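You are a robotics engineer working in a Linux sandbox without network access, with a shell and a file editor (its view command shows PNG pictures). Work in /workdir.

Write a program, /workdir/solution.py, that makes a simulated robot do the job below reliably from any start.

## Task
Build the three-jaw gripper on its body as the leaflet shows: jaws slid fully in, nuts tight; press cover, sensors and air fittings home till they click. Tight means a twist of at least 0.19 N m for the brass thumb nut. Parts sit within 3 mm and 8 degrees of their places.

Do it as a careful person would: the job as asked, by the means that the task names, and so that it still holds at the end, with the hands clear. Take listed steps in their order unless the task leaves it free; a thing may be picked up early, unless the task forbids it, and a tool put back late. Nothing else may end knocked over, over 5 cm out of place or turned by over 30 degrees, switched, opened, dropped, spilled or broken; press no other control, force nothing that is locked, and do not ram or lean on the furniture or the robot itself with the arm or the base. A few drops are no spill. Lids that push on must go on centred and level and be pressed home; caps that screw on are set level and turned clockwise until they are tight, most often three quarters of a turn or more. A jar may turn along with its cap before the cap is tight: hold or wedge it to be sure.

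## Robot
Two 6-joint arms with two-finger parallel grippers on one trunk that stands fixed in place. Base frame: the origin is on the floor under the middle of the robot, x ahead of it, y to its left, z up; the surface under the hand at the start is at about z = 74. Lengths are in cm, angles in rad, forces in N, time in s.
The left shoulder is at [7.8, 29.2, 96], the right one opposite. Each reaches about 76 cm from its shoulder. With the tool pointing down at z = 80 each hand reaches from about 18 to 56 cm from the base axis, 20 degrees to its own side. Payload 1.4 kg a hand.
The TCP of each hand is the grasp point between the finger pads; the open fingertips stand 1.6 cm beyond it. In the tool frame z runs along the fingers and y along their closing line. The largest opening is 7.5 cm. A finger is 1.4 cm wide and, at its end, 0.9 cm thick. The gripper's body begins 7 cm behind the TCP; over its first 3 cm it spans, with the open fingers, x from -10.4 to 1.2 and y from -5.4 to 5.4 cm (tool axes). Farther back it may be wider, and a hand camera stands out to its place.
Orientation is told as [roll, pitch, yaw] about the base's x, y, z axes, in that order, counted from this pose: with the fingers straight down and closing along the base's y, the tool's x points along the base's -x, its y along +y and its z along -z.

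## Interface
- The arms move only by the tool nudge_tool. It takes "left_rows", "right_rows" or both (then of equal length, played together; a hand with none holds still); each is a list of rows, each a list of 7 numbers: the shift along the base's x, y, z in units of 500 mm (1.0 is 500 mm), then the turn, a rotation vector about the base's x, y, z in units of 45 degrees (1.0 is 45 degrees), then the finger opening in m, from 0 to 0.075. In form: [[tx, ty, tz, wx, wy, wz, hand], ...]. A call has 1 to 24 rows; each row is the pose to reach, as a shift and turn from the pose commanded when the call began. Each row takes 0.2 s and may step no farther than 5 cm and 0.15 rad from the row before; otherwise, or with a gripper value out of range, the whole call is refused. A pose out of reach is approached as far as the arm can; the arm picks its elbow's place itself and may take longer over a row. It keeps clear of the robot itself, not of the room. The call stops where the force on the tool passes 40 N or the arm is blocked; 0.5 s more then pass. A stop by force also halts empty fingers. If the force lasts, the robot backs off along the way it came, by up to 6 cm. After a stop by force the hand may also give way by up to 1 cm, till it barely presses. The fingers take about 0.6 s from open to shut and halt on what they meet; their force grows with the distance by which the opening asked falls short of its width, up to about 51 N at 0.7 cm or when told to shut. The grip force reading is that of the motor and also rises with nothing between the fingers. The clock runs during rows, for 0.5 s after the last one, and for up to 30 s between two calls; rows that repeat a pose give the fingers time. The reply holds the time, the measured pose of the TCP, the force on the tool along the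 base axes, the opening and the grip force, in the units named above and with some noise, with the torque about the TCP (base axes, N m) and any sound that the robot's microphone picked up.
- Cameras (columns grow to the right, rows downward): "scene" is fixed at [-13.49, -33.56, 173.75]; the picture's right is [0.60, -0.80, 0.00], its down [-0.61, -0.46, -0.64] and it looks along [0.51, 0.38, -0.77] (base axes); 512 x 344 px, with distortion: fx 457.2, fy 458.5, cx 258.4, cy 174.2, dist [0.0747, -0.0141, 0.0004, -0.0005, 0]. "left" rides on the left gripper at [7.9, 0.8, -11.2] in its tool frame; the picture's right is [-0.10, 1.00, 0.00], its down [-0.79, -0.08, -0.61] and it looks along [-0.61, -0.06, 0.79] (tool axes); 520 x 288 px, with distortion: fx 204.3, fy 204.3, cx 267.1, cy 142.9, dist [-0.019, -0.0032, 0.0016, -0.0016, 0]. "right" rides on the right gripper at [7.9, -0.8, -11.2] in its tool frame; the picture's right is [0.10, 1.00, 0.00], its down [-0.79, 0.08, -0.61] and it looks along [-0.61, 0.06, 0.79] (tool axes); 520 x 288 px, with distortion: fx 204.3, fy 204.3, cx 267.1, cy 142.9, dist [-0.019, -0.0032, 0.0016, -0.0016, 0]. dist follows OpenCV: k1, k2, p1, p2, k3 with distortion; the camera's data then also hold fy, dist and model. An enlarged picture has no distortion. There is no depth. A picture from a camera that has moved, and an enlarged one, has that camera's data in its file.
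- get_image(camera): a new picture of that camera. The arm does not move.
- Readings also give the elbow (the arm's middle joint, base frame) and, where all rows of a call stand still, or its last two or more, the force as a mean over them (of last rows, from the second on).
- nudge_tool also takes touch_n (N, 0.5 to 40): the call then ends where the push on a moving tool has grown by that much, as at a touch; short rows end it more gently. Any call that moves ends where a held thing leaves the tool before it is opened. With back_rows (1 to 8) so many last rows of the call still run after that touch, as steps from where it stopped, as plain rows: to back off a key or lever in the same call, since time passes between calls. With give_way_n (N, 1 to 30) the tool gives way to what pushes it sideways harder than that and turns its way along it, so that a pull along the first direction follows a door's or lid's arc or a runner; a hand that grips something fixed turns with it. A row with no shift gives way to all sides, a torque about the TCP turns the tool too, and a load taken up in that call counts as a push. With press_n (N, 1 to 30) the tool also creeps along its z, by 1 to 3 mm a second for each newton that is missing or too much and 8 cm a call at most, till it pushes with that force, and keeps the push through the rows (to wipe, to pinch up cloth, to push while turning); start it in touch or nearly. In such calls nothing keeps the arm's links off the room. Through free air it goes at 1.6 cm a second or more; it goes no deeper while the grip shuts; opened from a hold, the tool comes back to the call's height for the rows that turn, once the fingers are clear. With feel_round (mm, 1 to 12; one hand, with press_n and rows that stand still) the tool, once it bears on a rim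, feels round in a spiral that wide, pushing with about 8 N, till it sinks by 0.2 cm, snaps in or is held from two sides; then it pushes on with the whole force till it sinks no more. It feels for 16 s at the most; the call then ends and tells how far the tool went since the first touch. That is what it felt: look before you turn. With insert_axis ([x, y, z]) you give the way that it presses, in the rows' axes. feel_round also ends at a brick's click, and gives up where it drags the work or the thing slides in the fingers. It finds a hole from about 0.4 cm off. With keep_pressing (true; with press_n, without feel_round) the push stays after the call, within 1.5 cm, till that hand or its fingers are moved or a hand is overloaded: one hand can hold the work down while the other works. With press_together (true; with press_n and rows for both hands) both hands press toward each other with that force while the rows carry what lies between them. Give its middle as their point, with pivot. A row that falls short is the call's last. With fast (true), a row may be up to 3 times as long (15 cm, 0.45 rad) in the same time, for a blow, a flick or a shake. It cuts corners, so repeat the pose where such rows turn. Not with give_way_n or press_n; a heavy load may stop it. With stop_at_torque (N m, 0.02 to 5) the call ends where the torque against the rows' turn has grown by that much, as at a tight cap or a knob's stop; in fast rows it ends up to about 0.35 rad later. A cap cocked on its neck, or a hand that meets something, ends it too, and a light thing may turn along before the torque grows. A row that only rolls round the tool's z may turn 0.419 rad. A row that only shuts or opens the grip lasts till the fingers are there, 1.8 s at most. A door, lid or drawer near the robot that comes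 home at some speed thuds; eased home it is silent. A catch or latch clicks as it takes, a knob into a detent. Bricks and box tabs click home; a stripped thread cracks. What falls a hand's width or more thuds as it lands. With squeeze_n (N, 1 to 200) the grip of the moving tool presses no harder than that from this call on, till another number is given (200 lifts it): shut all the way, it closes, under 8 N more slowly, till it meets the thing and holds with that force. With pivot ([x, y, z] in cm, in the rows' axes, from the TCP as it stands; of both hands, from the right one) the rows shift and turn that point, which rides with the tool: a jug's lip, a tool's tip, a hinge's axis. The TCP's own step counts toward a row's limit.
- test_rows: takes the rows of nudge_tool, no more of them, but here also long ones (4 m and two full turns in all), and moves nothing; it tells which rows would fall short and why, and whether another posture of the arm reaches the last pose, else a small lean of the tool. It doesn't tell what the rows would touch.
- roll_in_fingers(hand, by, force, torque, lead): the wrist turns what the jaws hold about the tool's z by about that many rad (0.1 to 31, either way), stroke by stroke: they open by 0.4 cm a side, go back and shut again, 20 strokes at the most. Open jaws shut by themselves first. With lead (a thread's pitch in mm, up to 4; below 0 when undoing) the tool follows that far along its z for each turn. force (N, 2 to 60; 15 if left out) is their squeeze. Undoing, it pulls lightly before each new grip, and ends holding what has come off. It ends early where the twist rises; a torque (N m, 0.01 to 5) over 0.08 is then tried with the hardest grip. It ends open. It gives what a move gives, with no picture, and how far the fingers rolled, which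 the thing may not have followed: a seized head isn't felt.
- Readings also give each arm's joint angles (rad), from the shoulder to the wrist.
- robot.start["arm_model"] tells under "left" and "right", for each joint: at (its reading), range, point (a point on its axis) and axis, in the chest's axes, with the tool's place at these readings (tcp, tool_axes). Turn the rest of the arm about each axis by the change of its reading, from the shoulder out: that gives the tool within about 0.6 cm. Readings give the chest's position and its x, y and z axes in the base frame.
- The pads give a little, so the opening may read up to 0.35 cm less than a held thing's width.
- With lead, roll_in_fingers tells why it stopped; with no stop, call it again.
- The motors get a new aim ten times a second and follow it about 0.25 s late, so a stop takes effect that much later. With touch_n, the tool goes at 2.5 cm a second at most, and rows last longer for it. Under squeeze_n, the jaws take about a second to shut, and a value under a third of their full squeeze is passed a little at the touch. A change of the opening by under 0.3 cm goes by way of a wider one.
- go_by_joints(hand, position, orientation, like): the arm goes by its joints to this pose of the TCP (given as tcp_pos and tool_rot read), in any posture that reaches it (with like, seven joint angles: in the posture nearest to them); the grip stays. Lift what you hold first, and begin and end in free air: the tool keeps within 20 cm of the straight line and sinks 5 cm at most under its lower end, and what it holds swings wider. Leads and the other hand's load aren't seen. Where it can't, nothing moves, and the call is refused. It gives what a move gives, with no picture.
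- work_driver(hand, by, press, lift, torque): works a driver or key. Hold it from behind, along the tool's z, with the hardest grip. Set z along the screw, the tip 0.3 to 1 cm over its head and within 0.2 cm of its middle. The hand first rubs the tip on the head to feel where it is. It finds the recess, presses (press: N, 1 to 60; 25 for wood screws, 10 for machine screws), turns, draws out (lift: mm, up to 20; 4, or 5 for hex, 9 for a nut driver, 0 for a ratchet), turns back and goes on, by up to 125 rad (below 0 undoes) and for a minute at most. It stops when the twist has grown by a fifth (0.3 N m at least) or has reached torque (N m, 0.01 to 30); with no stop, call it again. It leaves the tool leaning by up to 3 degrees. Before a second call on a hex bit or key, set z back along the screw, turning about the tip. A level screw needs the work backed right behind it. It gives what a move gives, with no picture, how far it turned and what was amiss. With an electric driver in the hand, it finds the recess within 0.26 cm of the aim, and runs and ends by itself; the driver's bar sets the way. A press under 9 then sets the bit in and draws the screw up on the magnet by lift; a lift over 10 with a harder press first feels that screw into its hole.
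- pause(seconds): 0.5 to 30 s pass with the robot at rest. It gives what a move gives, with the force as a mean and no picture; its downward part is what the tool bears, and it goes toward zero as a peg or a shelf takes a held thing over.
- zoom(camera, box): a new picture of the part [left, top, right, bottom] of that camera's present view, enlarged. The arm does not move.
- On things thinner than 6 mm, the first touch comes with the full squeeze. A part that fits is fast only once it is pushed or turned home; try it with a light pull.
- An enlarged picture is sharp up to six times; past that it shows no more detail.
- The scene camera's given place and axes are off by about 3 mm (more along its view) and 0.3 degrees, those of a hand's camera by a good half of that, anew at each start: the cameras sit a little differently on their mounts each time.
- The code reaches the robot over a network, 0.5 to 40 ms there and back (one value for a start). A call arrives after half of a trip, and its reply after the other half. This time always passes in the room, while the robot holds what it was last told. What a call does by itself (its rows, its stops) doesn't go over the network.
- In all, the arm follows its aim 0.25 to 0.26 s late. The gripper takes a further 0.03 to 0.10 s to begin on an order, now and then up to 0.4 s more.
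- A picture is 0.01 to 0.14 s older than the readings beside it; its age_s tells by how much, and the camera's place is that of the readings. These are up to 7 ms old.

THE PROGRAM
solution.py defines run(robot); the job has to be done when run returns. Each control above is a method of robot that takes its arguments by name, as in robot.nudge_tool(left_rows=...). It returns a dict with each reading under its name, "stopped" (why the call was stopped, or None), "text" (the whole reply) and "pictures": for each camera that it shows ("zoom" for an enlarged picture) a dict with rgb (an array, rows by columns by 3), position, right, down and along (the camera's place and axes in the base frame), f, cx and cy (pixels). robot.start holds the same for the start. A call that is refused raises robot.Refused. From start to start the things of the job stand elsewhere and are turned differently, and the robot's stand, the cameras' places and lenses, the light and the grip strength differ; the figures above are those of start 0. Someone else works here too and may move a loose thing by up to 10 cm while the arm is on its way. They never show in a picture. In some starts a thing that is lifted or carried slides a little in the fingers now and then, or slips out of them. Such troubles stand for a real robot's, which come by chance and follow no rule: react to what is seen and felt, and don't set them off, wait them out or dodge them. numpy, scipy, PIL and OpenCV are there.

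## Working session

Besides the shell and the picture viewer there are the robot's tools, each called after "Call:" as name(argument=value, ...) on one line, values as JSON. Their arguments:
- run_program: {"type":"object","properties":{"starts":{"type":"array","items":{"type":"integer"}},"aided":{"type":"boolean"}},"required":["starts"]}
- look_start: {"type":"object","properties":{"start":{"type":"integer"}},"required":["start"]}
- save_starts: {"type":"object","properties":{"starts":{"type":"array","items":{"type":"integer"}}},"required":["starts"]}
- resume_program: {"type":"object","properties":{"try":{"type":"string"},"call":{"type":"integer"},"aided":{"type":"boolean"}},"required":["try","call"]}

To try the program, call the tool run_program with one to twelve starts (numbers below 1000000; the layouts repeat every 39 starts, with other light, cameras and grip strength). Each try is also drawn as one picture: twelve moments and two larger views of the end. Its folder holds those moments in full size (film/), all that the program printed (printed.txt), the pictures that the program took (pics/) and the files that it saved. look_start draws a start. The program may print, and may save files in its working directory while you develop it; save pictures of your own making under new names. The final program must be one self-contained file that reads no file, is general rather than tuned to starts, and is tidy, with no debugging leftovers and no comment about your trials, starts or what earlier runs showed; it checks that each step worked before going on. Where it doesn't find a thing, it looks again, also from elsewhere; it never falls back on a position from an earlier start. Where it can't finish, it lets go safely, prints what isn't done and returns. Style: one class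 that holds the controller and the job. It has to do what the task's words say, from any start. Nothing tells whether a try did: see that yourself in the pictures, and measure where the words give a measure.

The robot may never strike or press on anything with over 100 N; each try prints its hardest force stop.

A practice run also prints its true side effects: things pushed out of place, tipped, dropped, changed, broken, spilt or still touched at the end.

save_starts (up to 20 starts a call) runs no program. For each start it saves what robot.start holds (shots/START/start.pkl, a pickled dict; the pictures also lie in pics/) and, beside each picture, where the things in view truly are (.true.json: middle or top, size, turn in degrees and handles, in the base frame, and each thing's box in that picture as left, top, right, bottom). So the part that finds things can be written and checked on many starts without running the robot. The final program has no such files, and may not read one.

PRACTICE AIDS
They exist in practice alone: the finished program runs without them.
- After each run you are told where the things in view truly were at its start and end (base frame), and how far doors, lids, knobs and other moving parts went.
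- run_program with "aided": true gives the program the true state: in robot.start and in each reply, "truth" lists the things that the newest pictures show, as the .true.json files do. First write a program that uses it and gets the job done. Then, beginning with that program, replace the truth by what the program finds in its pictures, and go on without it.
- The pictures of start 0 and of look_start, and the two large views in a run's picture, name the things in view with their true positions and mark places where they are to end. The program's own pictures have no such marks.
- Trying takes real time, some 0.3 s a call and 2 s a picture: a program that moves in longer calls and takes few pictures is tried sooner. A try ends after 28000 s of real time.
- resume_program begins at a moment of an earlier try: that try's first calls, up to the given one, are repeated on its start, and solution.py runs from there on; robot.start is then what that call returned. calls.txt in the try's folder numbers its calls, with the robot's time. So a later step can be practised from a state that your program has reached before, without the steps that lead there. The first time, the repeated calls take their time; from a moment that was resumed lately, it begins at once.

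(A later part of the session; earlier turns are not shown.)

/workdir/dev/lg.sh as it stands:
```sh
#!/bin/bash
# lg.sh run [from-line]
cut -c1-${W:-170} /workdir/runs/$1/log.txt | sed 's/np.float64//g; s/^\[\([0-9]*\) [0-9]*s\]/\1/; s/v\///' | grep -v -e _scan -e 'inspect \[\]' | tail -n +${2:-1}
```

Call:
run_program(starts=[92,53,80,78])

```text
start 92: the program ran to its end; ended at 231 s after 202 calls; force stops 0; side effects: none; picture: runs/041_start92/film.png
truly, at the start (base frame, cm): red buffer ring middle [41.6, 10.6, 74.6], turned -136.0 degrees; steel piston middle [65.8, 3.3, 75.7], turned 47.0 degrees; dark steel jaw middle [38.4, 18.0, 76.9], turned -43.0 degrees; blue stepped block middle [59.6, 32.0, 75.1], turned 131.0 degrees; green grip sleeve middle [32.7, -17.4, 75.1], turned -73.0 degrees; dark steel jaw middle [42.7, 47.7, 76.9], turned 122.0 degrees; blue stepped block middle [49.0, 39.5, 75.1], turned -115.0 degrees; green grip sleeve middle [49.9, -13.8, 75.1], turned 18.0 degrees; dark steel jaw middle [64.5, 11.2, 76.9], turned 49.0 degrees; blue stepped block middle [53.2, 12.1, 75.1], turned -11.0 degrees; green grip sleeve middle [33.8, 9.9, 75.1], turned -62.0 degrees; black round cover middle [64.9, -15.9, 74.7], turned -66.0 degrees; brass thumb nut middle [35.2, -22.9, 74.7], turned -86.0 degrees; brass thumb nut middle [77.9, -18.7, 74.7], turned -38.0 degrees; brass thumb nut middle [62.0, -32.7, 74.7], turned -107.0 degrees; orange sensor middle [55.0, -40.1, 76.7], turned -155.0 degrees
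truly, at the end (base frame, cm): red buffer ring middle [41.6, 10.6, 74.6], turned -136.0 degrees; steel piston middle [65.8, 3.3, 75.7], turned 47.0 degrees; dark steel jaw middle [38.4, 18.0, 76.9], turned -43.0 degrees; blue stepped block middle [59.6, 32.0, 75.1], turned 131.0 degrees; green grip sleeve middle [32.7, -17.4, 75.1], turned -73.0 degrees; dark steel jaw middle [42.7, 47.7, 76.9], turned 122.0 degrees; blue stepped block middle [49.0, 39.5, 75.1], turned -115.0 degrees; green grip sleeve middle [49.9, -13.8, 75.1], turned 18.0 degrees; dark steel jaw middle [64.5, 11.2, 76.9], turned 49.0 degrees; blue stepped block middle [53.2, 12.1, 75.1], turned -11.0 degrees; green grip sleeve middle [33.8, 9.9, 75.1], turned -62.0 degrees; black round cover middle [64.9, -15.9, 74.7], turned -66.0 degrees; brass thumb nut middle [35.2, -22.9, 74.7], turned -86.0 degrees; brass thumb nut middle [79.8, -18.0, 74.7], turned -10.0 degrees; brass thumb nut middle [62.0, -32.7, 74.7], turned -107.0 degrees; orange sensor middle [55.0, -40.1, 76.7], turned -155.0 degrees
Trouble: the nut has been moved.
real 350 cpu 48

start 53: the program ran to its end; ended at 225 s after 181 calls; force stops 0; side effects: none; picture: runs/041_start53/film.png
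truly, at the start (base frame, cm): red buffer ring middle [41.6, 10.6, 74.6], turned -136.0 degrees; steel piston middle [65.8, 3.3, 75.7], turned 47.0 degrees; dark steel jaw middle [38.4, 18.0, 76.9], turned -43.0 degrees; blue stepped block middle [59.6, 32.0, 75.1], turned 131.0 degrees; green grip sleeve middle [32.7, -17.4, 75.1], turned -73.0 degrees; dark steel jaw middle [42.7, 47.7, 76.9], turned 122.0 degrees; blue stepped block middle [49.0, 39.5, 75.1], turned -115.0 degrees; green grip sleeve middle [49.9, -13.8, 75.1], turned 18.0 degrees; dark steel jaw middle [64.5, 11.2, 76.9], turned 49.0 degrees; blue stepped block middle [53.2, 12.1, 75.1], turned -11.0 degrees; green grip sleeve middle [33.8, 9.9, 75.1], turned -62.0 degrees; black round cover middle [64.9, -15.9, 74.7], turned -66.0 degrees; brass thumb nut middle [35.2, -22.9, 74.7], turned -86.0 degrees; brass thumb nut middle [77.9, -18.7, 74.7], turned -38.0 degrees; brass thumb nut middle [62.0, -32.7, 74.7], turned -107.0 degrees; orange sensor middle [55.0, -40.1, 76.7], turned -155.0 degrees
truly, at the end (base frame, cm): red buffer ring middle [41.6, 10.6, 74.6], turned -136.0 degrees; steel piston middle [65.8, 3.3, 75.7], turned 47.0 degrees; dark steel jaw middle [38.4, 18.0, 76.9], turned -43.0 degrees; blue stepped block middle [59.6, 32.0, 75.1], turned 131.0 degrees; green grip sleeve middle [32.7, -17.4, 75.1], turned -73.0 degrees; dark steel jaw middle [42.7, 47.7, 76.9], turned 122.0 degrees; blue stepped block middle [49.0, 39.5, 75.1], turned -115.0 degrees; green grip sleeve middle [49.9, -13.8, 75.1], turned 18.0 degrees; dark steel jaw middle [64.5, 11.2, 76.9], turned 49.0 degrees; blue stepped block middle [53.2, 12.1, 75.1], turned -11.0 degrees; green grip sleeve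 middle [33.8, 9.9, 75.1], turned -62.0 degrees; black round cover middle [64.9, -15.9, 74.7], turned -66.0 degrees; brass thumb nut middle [35.2, -22.9, 74.7], turned -86.0 degrees; brass thumb nut middle [80.2, -18.4, 74.7], turned -33.0 degrees; orange sensor middle [55.0, -40.1, 76.7], turned -155.0 degrees; orange sensor middle [37.2, -16.3, 76.7], turned 55.0 degrees
real 327 cpu 41

start 80: the program ran to its end; ended at 236 s after 191 calls; force stops 0; side effects: none; picture: runs/041_start80/film.png
truly, at the start (base frame, cm): red buffer ring middle [34.1, 47.8, 74.6], turned 9.0 degrees; steel piston middle [62.5, 9.9, 75.7], turned -40.0 degrees; dark steel jaw middle [64.1, 44.7, 76.9], turned -179.0 degrees; blue stepped block middle [45.1, 57.4, 75.1], turned -135.0 degrees; green grip sleeve middle [38.0, -9.9, 75.1], turned 60.0 degrees; dark steel jaw middle [47.4, 41.9, 76.9], turned -153.0 degrees; blue stepped block middle [39.7, 37.4, 75.1], turned -118.0 degrees; green grip sleeve middle [38.1, -15.3, 75.1], turned -133.0 degrees; dark steel jaw middle [65.2, 37.3, 76.9], turned 178.0 degrees; blue stepped block middle [32.6, 31.6, 75.1], turned 90.0 degrees; green grip sleeve middle [29.1, 9.4, 75.1], turned -58.0 degrees; black round cover middle [35.2, 23.5, 74.7], turned 83.0 degrees; brass thumb nut middle [30.9, 15.0, 74.7], turned -55.0 degrees; brass thumb nut middle [63.1, -7.0, 74.7], turned 3.0 degrees; brass thumb nut middle [33.0, -31.0, 74.7], turned 136.0 degrees; orange sensor middle [60.5, 1.1, 76.7], turned -155.0 degrees
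truly, at the end (base frame, cm): red buffer ring middle [49.0, 9.9, 76.8], turned -171.0 degrees; steel piston middle [62.5, 9.9, 75.7], turned -40.0 degrees; dark steel jaw middle [64.1, 44.7, 76.9], turned -179.0 degrees; green grip sleeve middle [38.0, -9.9, 75.1], turned 60.0 degrees; dark steel jaw middle [47.4, 41.9, 76.9], turned -153.0 degrees; blue stepped block middle [39.7, 37.4, 75.1], turned -118.0 degrees; green grip sleeve middle [38.1, -15.3, 75.1], turned -133.0 degrees; dark steel jaw middle [65.2, 37.3, 76.9], turned 178.0 degrees; blue stepped block middle [32.6, 31.6, 75.1], turned 90.0 degrees; green grip sleeve middle [29.1, 9.4, 75.1], turned -58.0 degrees; black round cover middle [35.2, 23.5, 74.7], turned 83.0 degrees; brass thumb nut middle [30.9, 15.0, 74.7], turned -55.0 degrees; brass thumb nut middle [63.1, -7.0, 74.7], turned 3.0 degrees; orange sensor middle [60.5, 1.1, 76.7], turned -155.0 degrees; orange sensor middle [42.1, -12.1, 76.7], turned -136.0 degrees; blue air fitting middle [49.5, -18.2, 76.0], turned -47.0 degrees
real 369 cpu 57

start 78: the program ran to its end; ended at 145 s after 135 calls; force stops 0; side effects: none; picture: runs/041_start78/film.png
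truly, at the start (base frame, cm): red buffer ring middle [58.5, 28.4, 74.6], turned -101.0 degrees; steel piston middle [35.3, 23.2, 75.7], turned 26.0 degrees; dark steel jaw middle [33.5, 4.8, 76.9], turned 9.0 degrees; blue stepped block middle [41.1, 31.8, 75.1], turned -107.0 degrees; green grip sleeve middle [32.7, -6.3, 75.1], turned -115.0 degrees; dark steel jaw middle [33.7, 32.7, 76.9], turned -55.0 degrees; blue stepped block middle [49.9, 41.9, 75.1], turned -15.0 degrees; green grip sleeve middle [35.8, -27.7, 75.1], turned 23.0 degrees; dark steel jaw middle [29.9, 44.5, 76.9], turned -159.0 degrees; blue stepped block middle [59.4, 46.5, 75.1], turned -83.0 degrees; green grip sleeve middle [41.3, -15.2, 75.1], turned -4.0 degrees; black round cover middle [52.6, 17.4, 74.7], turned 134.0 degrees; brass thumb nut middle [42.0, -10.6, 74.7], turned -97.0 degrees; brass thumb nut middle [61.5, -11.6, 74.7], turned -50.0 degrees; brass thumb nut middle [59.9, 3.9, 74.7], turned 31.0 degrees; orange sensor middle [28.1, -4.7, 76.7], turned -118.0 degrees
truly, at the end (base frame, cm): red buffer ring middle [49.0, 5.0, 76.8], turned -49.0 degrees; steel piston middle [35.3, 23.2, 75.7], turned 26.0 degrees; blue stepped block middle [41.1, 31.8, 75.1], turned -107.0 degrees; green grip sleeve middle [32.7, -6.3, 75.1], turned -115.0 degrees; dark steel jaw middle [33.7, 32.7, 76.9], turned -55.0 degrees; blue stepped block middle [49.9, 41.9, 75.1], turned -15.0 degrees; green grip sleeve middle [35.8, -27.7, 75.1], turned 23.0 degrees; dark steel jaw middle [29.9, 44.5, 76.9], turned -159.0 degrees; blue stepped block middle [59.4, 46.5, 75.1], turned -83.0 degrees; green grip sleeve middle [41.3, -15.2, 75.1], turned -4.0 degrees; black round cover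 middle [52.6, 17.4, 74.7], turned 134.0 degrees; brass thumb nut middle [42.0, -10.6, 74.7], turned -97.0 degrees; brass thumb nut middle [61.5, -11.6, 74.7], turned -50.0 degrees; brass thumb nut middle [59.9, 3.9, 74.7], turned 31.0 degrees; orange sensor middle [28.1, -4.7, 76.7], turned -118.0 degrees; orange sensor middle [48.0, -12.8, 76.7], turned 55.0 degrees
real 234 cpu 32
```

```bash
cd /workdir && ls && W=170 dev/lg.sh 041_start92 | sed -n '/plan nut/,$p' | head -80
```

```text
dev
pics
runs
shots
solution.py
src
start0
tmp
130 plan nut None
137 082_inspect [('nut', 0, 0.75)]
137 drag nut [ 78.379 -18.823  74.982] [-4.83  -1.294  0.   ] 1 2.003 0.261 [ 0.408 -0.     0.913]
142 083_between 0.647 [-0.081  0.138 -0.136] [ 0.005 -0.011 -0.005]
144 dragged [-0.006 -0.059  0.155] [-10.3  -2.3   6.2]
145 dragged [-0.363 -0.021 -0.966] [ 7.9  2.  -2.8]
150 084_inspect [('nut', 0, 0.79)]
151 086_inspect [('nut', 0, 0.76)]
151 plan nut None
156 089_inspect [('nut', 0, 0.76)]
156 drag nut [ 79.164 -18.36   74.904] [-4.83  -1.294  0.   ] 1 1.925 0.206 [ 0.408 -0.     0.913]
160 090_between 0.637 [-0.038 -0.081  0.01 ] [ 0.008 -0.009  0.008]
162 dragged [0.085 0.029 0.227] [-7.5 -1.9  5.4]
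163 dragged [-0.295  0.114 -0.903] [ 9.3  2.6 -2.3]
168 091_inspect [('nut', 1, 0.6)]
169 093_inspect [('nut', 1, 0.6)]
169 plan nut None
175 096_inspect [('nut', 3, 0.46)]
175 drag nut [ 77.984 -18.251  76.117] [-4.83  -1.294  0.   ] 1 2.779 0.286 [ 0.408 -0.     0.913]
179 097_between 0.291 [ 0.354  0.04  -0.237] [-0.003  0.013  0.005]
179 TROUBLE the nut has been moved
184 098_inspect [('nut', 1, 0.54)]
184 plan nut None
189 102_inspect [('nut', 1, 0.62)]
189 drag nut [ 78.054 -18.062  76.382] [-4.83  -1.294  0.   ] 1 2.956 0.282 [ 0.408 -0.     0.913]
193 103_between 0.58 [ 0.094  0.133 -0.142] [-0.048 -0.003 -0.008]
195 dragged [-0.856 -0.078 -2.262] [-6.7 -1.7  2.6]
196 dragged [-0.839 -0.111 -2.304] [ 7.9  0.8 -4.2]
201 104_inspect [('nut', 0, 0.79)]
202 106_inspect [('nut', 0, 0.76)]
```

```bash
cd /workdir && wc -l src/*.py && cat src/f_map.py
```

```text
   271 src/a_geom.py
   102 src/b_parts.py
   246 src/c_vision.py
    98 src/d_detect.py
   377 src/e_robot.py
   443 src/f_map.py
   366 src/g_skills.py
   161 src/h_job.py
  2064 total
    # ---- keeping track of the loose parts

    def colours(self, view):
        tone = table_tone(view, self.things())
        if tone is not None:
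            self.table[view.name] = tone
        return colour_maps(view, self.table.get(view.name, np.array([0.08, -0.25, 4.9])))

    def inspect(self, arm, colour, place, expected=None):
        """Enlarges a place and tells which part of this colour is there, as this camera has it, or None.

        A part that is expected there may be told by its edges alone."""
        view = self.look(arm, place[None], 3.6 if colour in ("grey", "orange", "blue") else 2.6)
        things = self.things(expected)
        likeness, known = self.colours(view)[colour], open_ground(view, colour, things)
        near = sorted(blobs(view, likeness * known, 0.6), key=lambda blob: norm(blob[1] - place))[:2]
        found = [identify(view, likeness, known, colour, uv, 0.3 * span, self.floor, things)
                 for uv, spot, span in near if norm(spot - place) < 4.5]
        alike = paint(view, [(p.kind.shape, p.T) for p in self.built], [colour])
        found = [part for part in found if part and part.score > (0.33 if colour == "grey" else 0.27)
                 and alike[paint(view, [(part.kind.shape, part.T)], [colour]) > 0].mean() < 0.4]
        if expected and not any(part.kind is expected.kind for part in found):
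            T, support = follow(view, expected, 0.3, things)
            self.log("by edges", expected.kind.name, support)
            found += [Rec(kind=expected.kind, T=T, rest=-1, score=support)] * (support > 0.62)
        found = [part for part in found if expected and part.kind is expected.kind] or found
        self.show(view, "inspect", [(p.kind.shape, p.T) for p in found], [(p.kind.name, p.rest, round(p.score, 2)) for p in found])
        return min(found, key=lambda part: norm(part.T[:2, 3] - place[:2]), default=None)

    def enter(self, part):
        """Puts a part on the list of loose ones, in place of any that it overlaps."""
        middle = apply(part.T, part.kind.shape.middle)
        same = [p for p in self.loose if norm((apply(p.T, p.kind.shape.middle) - middle)[:2])
                < (1.9 if p.kind.colour == part.kind.colour else 0.8)]
        self.loose = [p for p in self.loose if p not in same] + [part]
        return part

    def scan(self, arm):
        """Takes a wide picture, drops the parts that are gone and looks closely at what is new."""
        view = self.look(arm)
        maps = self.colours(view)
        for part in list(self.loose):
            shape, colour = part.kind.shape, part.kind.colour
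            mine = paint(view, [(shape, part.T)], [colour]) > 0
            others = paint(view, view.covers + self.things(part)) > 0
            if mine.sum() > 60 and inside(view, pixels(view, apply(part.T, shape.points))).all():
                if others[mine].mean() < 0.2 and maps[colour][mine & ~others].mean() < 0.12:
                    self.loose.remove(part)
        for colour, likeness in maps.items():
            known = open_ground(view, colour, self.things())
            known *= 1 - grown(paint(view, [(p.kind.shape, p.T) for p in self.loose
                                            if colour in p.kind.shape.colours]), 5)
            for _, place, _ in blobs(view, likeness * known, 2.5 if colour == "grey" else 0.8):
                if norm(place[:2] - view.T[:2, 3]) < 1.7 * (view.T[2, 3] - TABLE) + 4:
                    part = self.inspect(arm, colour, place)
                    if part:
                        self.enter(part)
        self.show(view, "scan", [(p.kind.shape, p.T) for p in self.loose], len(self.loose))

    def missing(self, kind):
        return kind.count - sum(part.kind is kind for part in self.built + self.loose)

    def survey(self, kinds, shift=0.0):
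        """Looks over the table, place by place, till none of these kinds is missing."""
        x = self.body[0, 3] + shift
        places = [(-14, 12), (10, 12), (-14, 36), (8, 36), (-22, 24), (18, 26), (-4, 48)]
        for arm in sorted(self.arms, key=lambda a: a.parked):
            side = np.sign(arm.base[1])
            for dx, y in places:
                if not any(self.missing(kind) > 0 for kind in kinds):
                    return
                poses, joints = self.viewpoints(arm, np.array([max(x + dx, 24), side * (y + shift), TABLE]), 31,
                                                (-0.4, -0.2, 0, 0.2, 0.4, 0.6))
                if len(poses) and self.visit(arm, poses[np.argmin(0.5 * np.abs(joints[:, 5]) - poses[:, 2, 0])]):
                    self.scan(arm)

    def mark_field(self):
        """Notes the area that the things stand in. Only there is the table known to be."""
        corners = [apply(T, shape.points)[:, :2] for shape, T in self.things() if shape is not STAND]
        self.field = cv2.convexHull(np.vstack(corners).astype(np.float32))

    # ---- planning grips

    def grips(self, kind):
        """Poses of the tool in the part's frame, with the widths to pinch and how little each is liked."""
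        poses, widths, dislike = [], [], []
        for point, width, turns, pitches in kind.holds:
            turns = turns or ([0.0] if kind.axial else np.arange(0, 2 * np.pi, np.pi / 12))
            for pitch in np.radians(pitches):
                these = tool_at(np.array(point), leaning(np.array(turns), pitch), PAD)
                these = these[distance(apply(these, hand_points(width + 0.4)), [(kind.shape, np.eye(4))]) > -0.12]
                poses += list(these)
                widths += [width] * len(these)
                dislike += [min(2.5 * (pitch - 0.25) ** 2, 2.5 + 0.2 * abs(pitch))] * len(these)
        return Rec(poses=np.array(poses), widths=np.array(widths), dislike=np.array(dislike))

    def options(self, kind, grips, places, spare, part=None, now=None, slack=0.0):
        """For each arm and grip, the cost and the tool's pose of the best way to hold the part at its places.

        The first place is where the fingers open or shut, the others lie on the way there. It costs to come near
        other things or the end of the arm's reach, and to have something between the camera and the part."""
        things, loose = self.things(part), [(p.kind.shape, p.T) for p in self.loose if p is not part]
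        spins = about(2, np.radians(np.arange(0, 360, 360 if not kind.axial else 10 if len(grips.poses) > 1 else 2)))
        poses = np.array(places)[:, None, None] @ spins[None, None] @ grips.poses[None, :, None]
        level = np.abs(poses[0, ..., 2, 1]) < 0.3
        reach = np.array([backward(arm, poses)[1].min(0) for arm in self.arms]) + slack / 5
        tried = level & (reach.max(0) > 0.08) & (apply(poses[0], CAMERA)[..., 2] > TABLE + 1.5)
        room, berth, sight = np.full((3, *tried.shape), -1.0)
        for width in np.unique(grips.widths):
            these = tried & (grips.widths == width)[:, None]
            if these.any():
                gaps = [self.clearance(None, P[these], width + spare, things, 1.5) for P in poses]
                room[these] = slack + np.min(gaps, 0)
                hand = hand_points(round(width + spare, 1))
                berth[these] = np.min([distance(apply(P[these], hand), loose, 2.5) for P in poses[[0, -2]]], 0)
                pad, eye = apply(poses[0][these], PAD)[:, None], apply(poses[0][these], CAMERA)[:, None]
                rays = [pad + np.linspace(0.14, 0.8, 10)[:, None] * (eye + up * UP - pad) for up in (0, 5)]
                sight[these] = distance(np.hstack(rays), things, 1.0)
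        cost = (0.15 / np.maximum(room, 0.02) + 0.8 / np.maximum(berth, 0.2) - 0.3 + 5 * poses[0, ..., 2, 1] ** 2
                + 2 * np.clip(0.6 - sight, 0, 1) + 0.08 / np.maximum(reach - 0.05, 0.01)
                + np.where((room > 0.02) & (reach > 0.08), 0, np.inf))
        for k, arm in enumerate(self.arms):
            for X in arm.shunned:
                apart = norm((poses[0] - X)[..., :3, 3], axis=2) / 6 + norm((poses[0] - X)[..., :3, :3], axis=(2, 3))
                cost[k] += 4 * np.maximum(1 - apart, 0)
        if now:
            cost += 0.2 * norm(poses[0, ..., :3, :3] - now.take[:3, :3], axis=(2, 3))
            cost[[arm is not now.arm for arm in self.arms]] += 1
        best = cost.argmin(2)
        return cost.min(2), poses[0][np.arange(len(grips.poses)), best]

    def spots(self, kind, rests, but=None, falls=((0.0, 0.0),)):
        """Free places on the table where a part can be set down in these rests, to be gripped anew.

        Where the hand cannot get low enough, the part is let go from a height and at a tilt out of falls."""
        places = np.array([(x, y, TABLE + 1) for x in range(24, 60, 2) for y in range(-36, 37, 2)
                           if cv2.pointPolygonTest(self.field, (x, y), True) > -0.5])
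        merit = np.minimum(distance(places[:, None], self.things(but), 9.0), 0.7 * (places[:, 0] - 17))
        far = np.array([norm(places[:, :2] - base[:2], axis=1) for base in ARM_BASE.values()])
        both = merit - 0.4 * np.maximum(far.max(0) - 46, 0)
        chosen = {both.argmax(), np.where(norm(places - places[both.argmax()], axis=1) > 8, both, -99).argmax()}
        chosen |= {(merit - 0.2 * np.abs(reach - 40)).argmax() for reach in far}
        spots = []
        for place, rest, (height, share) in product([places[k] for k in chosen if merit[k] > 4], rests, falls):
            for yaw in [0] if kind.axial and abs(rest[2, 2]) > 0.99 and not share else np.arange(8) * np.pi / 4:
                T = pose((*(place - apply(about(2, yaw) @ rest, kind.shape.middle))[:2], TABLE), yaw * UP)
                spots += [Rec(kind=kind, seat=None, T=T @ rest, way=rise(T @ release),
                              price=2 * height + 4 * share + (rest[2, 2] < 0.99))
                          for release in releases(kind, rest, height, share)]
        return spots

    def plan(self, parts, goals, now=None):
        """The first leg of the cheapest way to bring one of the parts to one of the goals, or None.

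        If one grip won't do, the way leads over free spots. With `now`, the plan under way, its pose is preferred."""
        kind, but = parts[0].kind, parts[0]
        grips = self.grips(kind)
        slack = 0.15 if now else 0.0
        takes = [self.options(kind, grips, rise(part.T), 1.2, part, now, slack) for part in parts]
        if not any(np.isfinite(cost).any() for cost, _ in takes):
            return None
        ends = [Rec(goal=goal, put=self.options(kind, grips, goal.way, 0.9, but if now else None, None, slack),
                    onward=goal.price) for goal in goals]
        upright, fallen, regrips = kind.rests[:1], kind.rests[1:], {}
        for rests, falls, enough in (([], [], 4), (upright, [(0, 0)], 12),
                                     (upright, [(1, 0), (1, 0.35), (0.8, 0.7)], 15),
                                     (fallen, [(0, 0), (1, 0)], 25), (fallen, [(1, 0.55)], 0)):
            for spot in self.spots(kind, rests, but, falls):
                put, key = self.options(kind, grips, spot.way, 1.2, but), spot.T.tobytes()
                if np.isfinite(put[0]).any():
                    regrips[key] = regrips.get(key) or self.options(kind, grips, rise(spot.T), 1.2, but)
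                    ends.append(Rec(goal=spot, put=put, take=regrips[key], onward=np.inf))
            for _ in range(4):
                onward = np.min([end.put[0] + end.onward for end in ends], 0) + grips.dislike
                for end in ends[len(goals):]:
                    end.onward = (end.take[0] + onward).min() + end.goal.price + 2.5
            cost = np.array([[take[0] + end.put[0] + grips.dislike + end.onward for end in ends] for take in takes])
            if now or cost.min() < enough:
                break
        p, e, a, g = np.unravel_index(cost.argmin(), cost.shape)
        if np.isfinite(cost.min()):
            return Rec(cost=cost.min(), arm=self.arms[a], part=parts[p], goal=ends[e].goal, width=grips.widths[g],
                       take=takes[p][1][a, g], put=ends[e].put[1][a, g])
        return None

    # ---- taking

    def vantage(self, arm, part, hover, used):
        """The hovering pose, or else another, from which the camera looks down on all of the part. Poses near the
        used ones are avoided."""
        middle, whole = apply(part.T, part.kind.shape.middle), self.cameras[arm.hand]
        points = (apply(part.T, part.kind.shape.points) - middle) * 1.2 + middle
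        points, things = points[::len(points) // 40 + 1], self.things(part)
        others = [X for away, aside in ((19, 0), (23, 0), (23, 7 * np.sign(40 - middle[0])), (30, 0))
                  for X in self.viewpoints(arm, middle + (aside, 0, 0), away, (-0.4, -0.1, 0.2, 0.45, 0.7))[0]]

        def merit(X):
            view = Rec(T=X @ arm.mount, K=whole.K, size=whole.size)
            covers = [(fingers(round(arm.opening, 1)), X), *things]
            shown = (inside(view, pixels(view, points), 12) & ~hidden(view, points, covers)).mean()
            ray = unit(view.T[:3, 3] - middle)
            alike = max([norm(ray - unit(apply(P, CAMERA) - middle)) < 0.35 for P in used], default=0)
            return (min(shown, 0.85) - 1.5 * max(0.66 - ray[2], ray[2] - 0.96, 0) - 0.4 * alike + 0.08 * (X is hover)
                    - 0.02 * norm(X[:3, :3] - hover[:3, :3]) - 0.012 * max(norm(view.T[:3, 3] - middle) - 23, 0))

        return max([hover, *others], key=merit)

    def find_again(self, arm, part, hover):
        """Looks at a listed part from close by, from up to three sides. Returns it as it lies now."""
        kind, used = part.kind, []
        for _ in range(3):
            used.append(self.vantage(arm, part, hover, used))
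            if not self.visit(arm, used[-1]):
                continue
            self.scan(arm)
            near = [(norm(apply(p.T, kind.shape.middle) - apply(part.T, kind.shape.middle)), p)
                    for p in self.loose if p.kind is kind]
            away, listed = min(near, key=lambda pair: pair[0], default=(np.inf, None))
            if away < 12:
                part = listed
                self.loose.remove(listed)
            seen = self.inspect(arm, kind.colour, apply(part.T, kind.shape.middle), part)
            if seen and self.enter(seen).kind is kind:
                for other in [p for p in self.loose if p is not seen and norm(p.T[:2, 3] - seen.T[:2, 3]) < 7]:
                    again = self.inspect(arm, other.kind.colour, apply(other.T, other.kind.shape.middle), other)
                    if again and again.kind is other.kind and norm(again.T[:3, 3] - other.T[:3, 3]) < 1.5:
                        other.T = again.T
                return seen
        raise Trouble(f"the {kind.name} is no longer where it was")

    def over(self, plan, gap):
        """The plan's gripping pose, lifted till the fingers' pads are this far over the part."""
        top = apply(plan.part.T, plan.part.kind.shape.points)[:, 2].max()
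        return lift(max(gap, top + gap - apply(plan.take, PAD)[2])) @ plan.take

    def approach(self, plan):
        """Looks at the plan's part again and brings the hand over it. Returns the plan that then holds."""
        for _ in range(3):
            arm, kind = plan.arm, plan.part.kind
            self.grip(arm, plan.width + 1.2)
            part = self.find_again(arm, plan.part, self.over(plan, 4.0))
            plan = self.plan([part], [plan.goal], plan)
            if plan is None:
                raise Trouble(f"the {kind.name} cannot be gripped as planned")
            if plan.arm is arm:
                room = self.clearance(None, np.array(rise(plan.take)), plan.width + 1.2, self.things(part)).min()
                arm.opening, hover = min(plan.width + np.clip(0.6 + room, 1.2, 2.2), 7.5), self.over(plan, 4.0)
                away = twist(inv(arm.tool) @ hover)
                (self.move if norm(away[:3]) < 3.5 and norm(away[3:]) < 0.5 else self.travel)(arm, hover)
                if self.reaches(arm, plan.take):
                    return plan
                arm.shunned.append(plan.take)
                raise Trouble(f"the robot's stand is in the way to the {kind.name}")
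        raise Trouble(f"no steady view of the {kind.name}")

    def refit(self, arm, part, slack):
        """The pose of a part that lies between or before the open fingers, as the hand's camera now has it."""
        view = self.look(arm, apply(part.T, part.kind.shape.points), 0.5)
        T, support = follow(view, part, slack, self.things(part))
        self.show(view, "between", [(part.kind.shape, T)], support, T[:3, 3] - part.T[:3, 3], twist(inv(part.T) @ T)[3:])
        if support < 0.3:
            self.loose = [p for p in self.loose if p is not part]
            raise Trouble(f"the {part.kind.name} has been moved")
        return T

    def close_on(self, plan):
        """Comes down round the plan's part, aiming anew on the way, and shuts the fingers on it."""
        arm, part, kind = plan.arm, plan.part, plan.part.kind
        pinch = apply(inv(part.T) @ plan.take, PAD)
        self.move(arm, self.over(plan, 1.3), speed=6)
        part.T = self.refit(arm, part, 0.3)
        aim = tool_at(apply(part.T, pinch), plan.take, PAD)
        aside = pose((aim[:3, 3] - plan.take[:3, 3]) * (1, 1, 0))
        self.move(arm, aside @ forward(arm, arm.aim), lift(0.5) @ aim, speed=5)
        self.reach(arm, aim)
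        held = inv(arm.tool) @ self.refit(arm, part, 0.1)
        self.pinch(arm, plan.width, kind)
        held = pose((0, -apply(held, pinch)[1], 0)) @ righted(held, pinch, held[:3, 2] * (1, 0, 1))
        arm.held = Rec(kind=kind, T=held, width=plan.width, pinch=pinch, doubt=0.0)

    def pinch(self, arm, width, kind):
        self.grip(arm, 0, 2, squeeze_n=200)
        self.log("gripped", kind.name, arm.hand, arm.width, width, "pitch", np.degrees(np.arcsin(-arm.tool[2, 0])))
        if not -0.45 < arm.width - width < 0.2:
            raise Trouble(f"the fingers did not close on the {kind.name}")

    def take(self, plan):
        """Grips the plan's part and lifts it. Returns the plan that it came to."""
        try:
            plan = self.approach(plan)
            self.close_on(plan)
        except self.faults:
            plan.arm.shunned.append(plan.take)
            raise
        self.loose.remove(plan.part)
        self.move(plan.arm, lift(5) @ plan.take)
        return plan

    def measure_held(self, arm):
        """Finds the part between the fingers afresh, searching more widely where it is not found as it was.

        It counts as tilted in them only where that fits clearly better."""
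        held = arm.held
        if not self.still_held(arm):
            raise Trouble(f"the {held.kind.name} has slipped out of the fingers")
        grip = pose(held.pinch, np.arctan2(-held.T[1, 0], held.T[1, 1]) * UP)
        shape, last = mesh(placed(held.kind.shape.solids, inv(grip))), arm.tool @ held.T @ grip
        firm, free = np.array([(0.2, 0.1, 0.2, 0.003, 0.004, 0.06), (0.3, 0.15, 0.3, 0.01, 0.08, 0.1)])
        others, found = self.things(), []

        def merit(fit):
            return fit[1] - (abs((inv(arm.tool) @ fit[0])[1, 3]) > 0.4)

        for margin, drops, tilts, spins in ((0.6, [0], (0, -0.12, 0.12), [0]),
                                            (1.6, [0], np.arange(-0.75, 0.8, 0.15), (0, -0.3, 0.3)),
                                            (2.8, (0.8, 1.6, 2.4, 3.2), np.arange(-0.4, 0.5, 0.2), [0])):
            view = self.look(arm, apply(last, shape.points), margin)
            view.covers = view.covers[:1]
            turned = [lift(-drop) @ last @ about(1, tilt) @ about(2, spin)
                      for drop, tilt, spin in product(drops, tilts, spins if held.kind is JAW else [0])]
            reach = 30 if any(drops) else 50 + 40 * margin
            guesses = slide(view, shape, turned, reach, others, keep=int(2 + 2 * margin))
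            fits = [track(view, shape, T, free, others, (10, 7, 4, 3, 2)) for T in [last] + guesses]
            tilted = polish(view, shape, max(fits, key=merit)[0], free, others)
            slid = righted(tilted[0], np.zeros(3), last[:3, 2])
            straight = max([polish(view, shape, T, firm, others) for T in (last, slid)], key=merit)
            found.append(tilted if merit(tilted) > merit(straight) + 0.06 else straight)
            T, _ = best = max(found, key=merit)
            self.show(view, "held", [(shape, found[-1][0])], found[-1][1], tilted[1], twist(inv(last) @ found[-1][0]), (inv(arm.tool) @ found[-1][0])[:3, 3])
            if merit(best) > (0.48 if norm(T[:3, 3] - last[:3, 3]) < 0.6 else 0.7):
                break
        if merit(best) < 0.33:
            held.doubt = 3.2
            raise Trouble(f"the {held.kind.name} is not recognised in the fingers")
        held.T = inv(arm.tool) @ T @ inv(grip)
        if norm(apply(held.T, held.pinch) - PAD) > 1.3:
            held.doubt = 0.8
            raise Trouble(f"the {held.kind.name} has slid in the fingers")

    def holding_at(self, arm, place):
        """The tool's pose that brings the held part to a place; a round part keeps its turn."""
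        now = forward(arm, arm.aim) @ arm.held.T
        if arm.held.kind.axial:
            place = pose(place[:3, 3] - now[:3, 3]) @ righted(now, np.zeros(3), place[:3, 2])
        return place @ inv(arm.held.T)

    def carry(self, arm, *places, **options):
        poses = [self.holding_at(arm, place) for place in places]
        if backward(arm, np.array(poses))[1].min() < 0.01:
            raise Trouble(f"the {arm.held.kind.name} is held so that its place is out of reach")
        self.move(arm, *poses, **options)

    def off(self, arm, place, point=(0, 0, 0)):
        """How far a point of the held part is from where it is to be, along the place's axes."""
        return apply(inv(place) @ arm.tool @ arm.held.T, np.array(point, float)) - point

    def bring(self, arm, goals):
        """Carries the held part to just over the goal that suits its grip best. Returns that goal."""
        held, k = arm.held, self.arms.index(arm)
        grip = Rec(poses=inv(held.T)[None], widths=np.array([held.width]))
        ways = [(*[x[k, 0] for x in self.options(held.kind, grip, goal.way, 0.7, slack=0.2)], goal) for goal in goals]
        cost, put, goal = min(ways, key=lambda way: way[0] + way[2].price, default=(np.inf, None, None))
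        self.log("bring", cost, goal and goal.way[0][:3, 3])
        if not np.isfinite(cost):
            raise Trouble(f"the {held.kind.name} is held so that it cannot be put in")
        self.travel(arm, goal.way[-1] @ inv(goal.way[0]) @ put)
        return goal

    def relax(self, arm):
        """Aims the joints where they are, so that the hand no longer pushes on anything."""
        self.move(arm, arm.tool)

    def let_go(self, arm, spare=0.9, away=4.5):
        """Opens the fingers and lifts the hand off."""
        width, arm.held = arm.held.width if arm.held else arm.width, None
        self.grip(arm, width + spare, 2)
        self.move(arm, lift(away / 2) @ arm.tool, raised(arm, arm.tool, away), speed=5)

    def set_down(self, arm, spot):
        self.scan(arm)
        if distance(apply(spot.way[0], spot.kind.shape.points)[None], self.things())[0] < 1.5:
            raise Trouble("something has been put on the free spot")
        doubt = arm.held.doubt
        self.settle(arm, self.holding_at(arm, lift(0.7 + doubt) @ spot.way[0]))
        for depth in np.arange(0.3 - doubt, 1.2, 0.4):
            self.carry(arm, lift(-depth) @ spot.way[0], speed=1.5)
            self.log("set down", (arm.tool @ arm.held.T)[:3, 3] - spot.way[0][:3, 3], arm.force)
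            if (arm.tool @ arm.held.T)[2, 3] - spot.way[0][2, 3] > 0.35 + 0.1 * doubt - depth:
                break
        self.relax(arm)
        self.enter(Rec(kind=spot.kind, T=spot.T))
        self.let_go(arm, 1.2)

    def drag(self, part, start, shift):
        """Sets one open fingertip down at a point on or beside a part, and draws it along. Returns the arm."""
        leans = np.ravel(np.array([0.2, 0.45, 0.7, 0.95, 1.15])[:, None] * (1, -1))
        turns = (about(2, np.arange(24) * np.pi / 12)[:, None] @ about(0, leans) @ DOWN).reshape(-1, 4, 4)
        across = turns[:, :3, 1]
        poses = pose(start - apply(turns, TIP) + 4.2 * np.sign(across[:, 2:]) * across) @ turns
        way = pose([(*share * shift[:2], height) for share, height in ((0, 5), (0, 1), (0.5, 1), (1, 1), (1, 5))])
        room = np.min([self.clearance(None, P @ poses, 7.5, self.things(part)) for P in way], 0)
        reach = np.array([backward(arm, way[:, None] @ poses)[1].min(0) for arm in self.arms])
        merit = np.minimum(np.minimum(room - 0.2, 10 * (reach - 0.15)), 1.5) * (1 + np.abs(across @ unit(shift)))
        a, k = np.unravel_index(merit.argmax(), merit.shape)
        self.log("drag", part.kind.name, start, shift, a, room[k], reach[a, k], across[k])
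        if merit[a, k] <= 0:
            raise Trouble(f"the {part.kind.name} is out of the fingers' reach")
        arm = self.arms[a]
        arm.opening = 7.5
        self.travel(arm, lift(4) @ poses[k])
        self.settle(arm, lift(2) @ poses[k])
        X = pose(apply(self.refit(arm, part, 0.3) - part.T, part.kind.shape.middle) * (1, 1, 0)) @ poses[k]
        self.settle(arm, lift(1.4) @ X, 0.7)
        for P in (X, pose(shift) @ X):
            self.move(arm, P, speed=2, force=-2 * UP)
            self.log("dragged", arm.tool[:3, 3] - P[:3, 3], arm.force)
        self.move(arm, lift(1.5) @ arm.tool, lift(5) @ arm.tool, speed=4)
        return arm

    def pull_clear(self, part):
        """Drags a part that cannot be gripped where it is toward the arms and away from other things."""
        shape, middle = part.kind.shape, apply(part.T, part.kind.shape.middle)
        arm = min(self.arms, key=lambda arm: norm(middle - arm.base))
        part = self.find_again(arm, part, arm.home)
        points, middle = apply(part.T, shape.points), apply(part.T, shape.middle)
        shifts = apply(about(2, np.arange(24) * np.pi / 12), (5.0, 0, 0))
        rooms = np.array([distance(points + (share * shifts + 0.5 * UP)[:, None], self.things(part), 4.0)
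                          for share in (0, 0.25, 0.5, 1)])
        far = np.min([norm((middle + shifts - base)[:, :2], axis=1) for base in ARM_BASE.values()], 0)
        merit = rooms[-1] - np.maximum(far - 58, 0) - 10 * (rooms.min(0) < min(rooms[0, 0] - 0.1, 0.5))
        merit += [min(cv2.pointPolygonTest(self.field, end[:2].tolist(), True), 0) for end in middle + shifts]
        shift = shifts[merit.argmax()]
        arm = self.drag(part, np.r_[(middle - 0.06 * shift)[:2], points[:, 2].max()], shift)
        part.T = pose(shift) @ part.T
        self.find_again(arm, part, arm.tool)
        return arm

    def show(self, *a):
        pass

    def log(self, *a):
        pass
```

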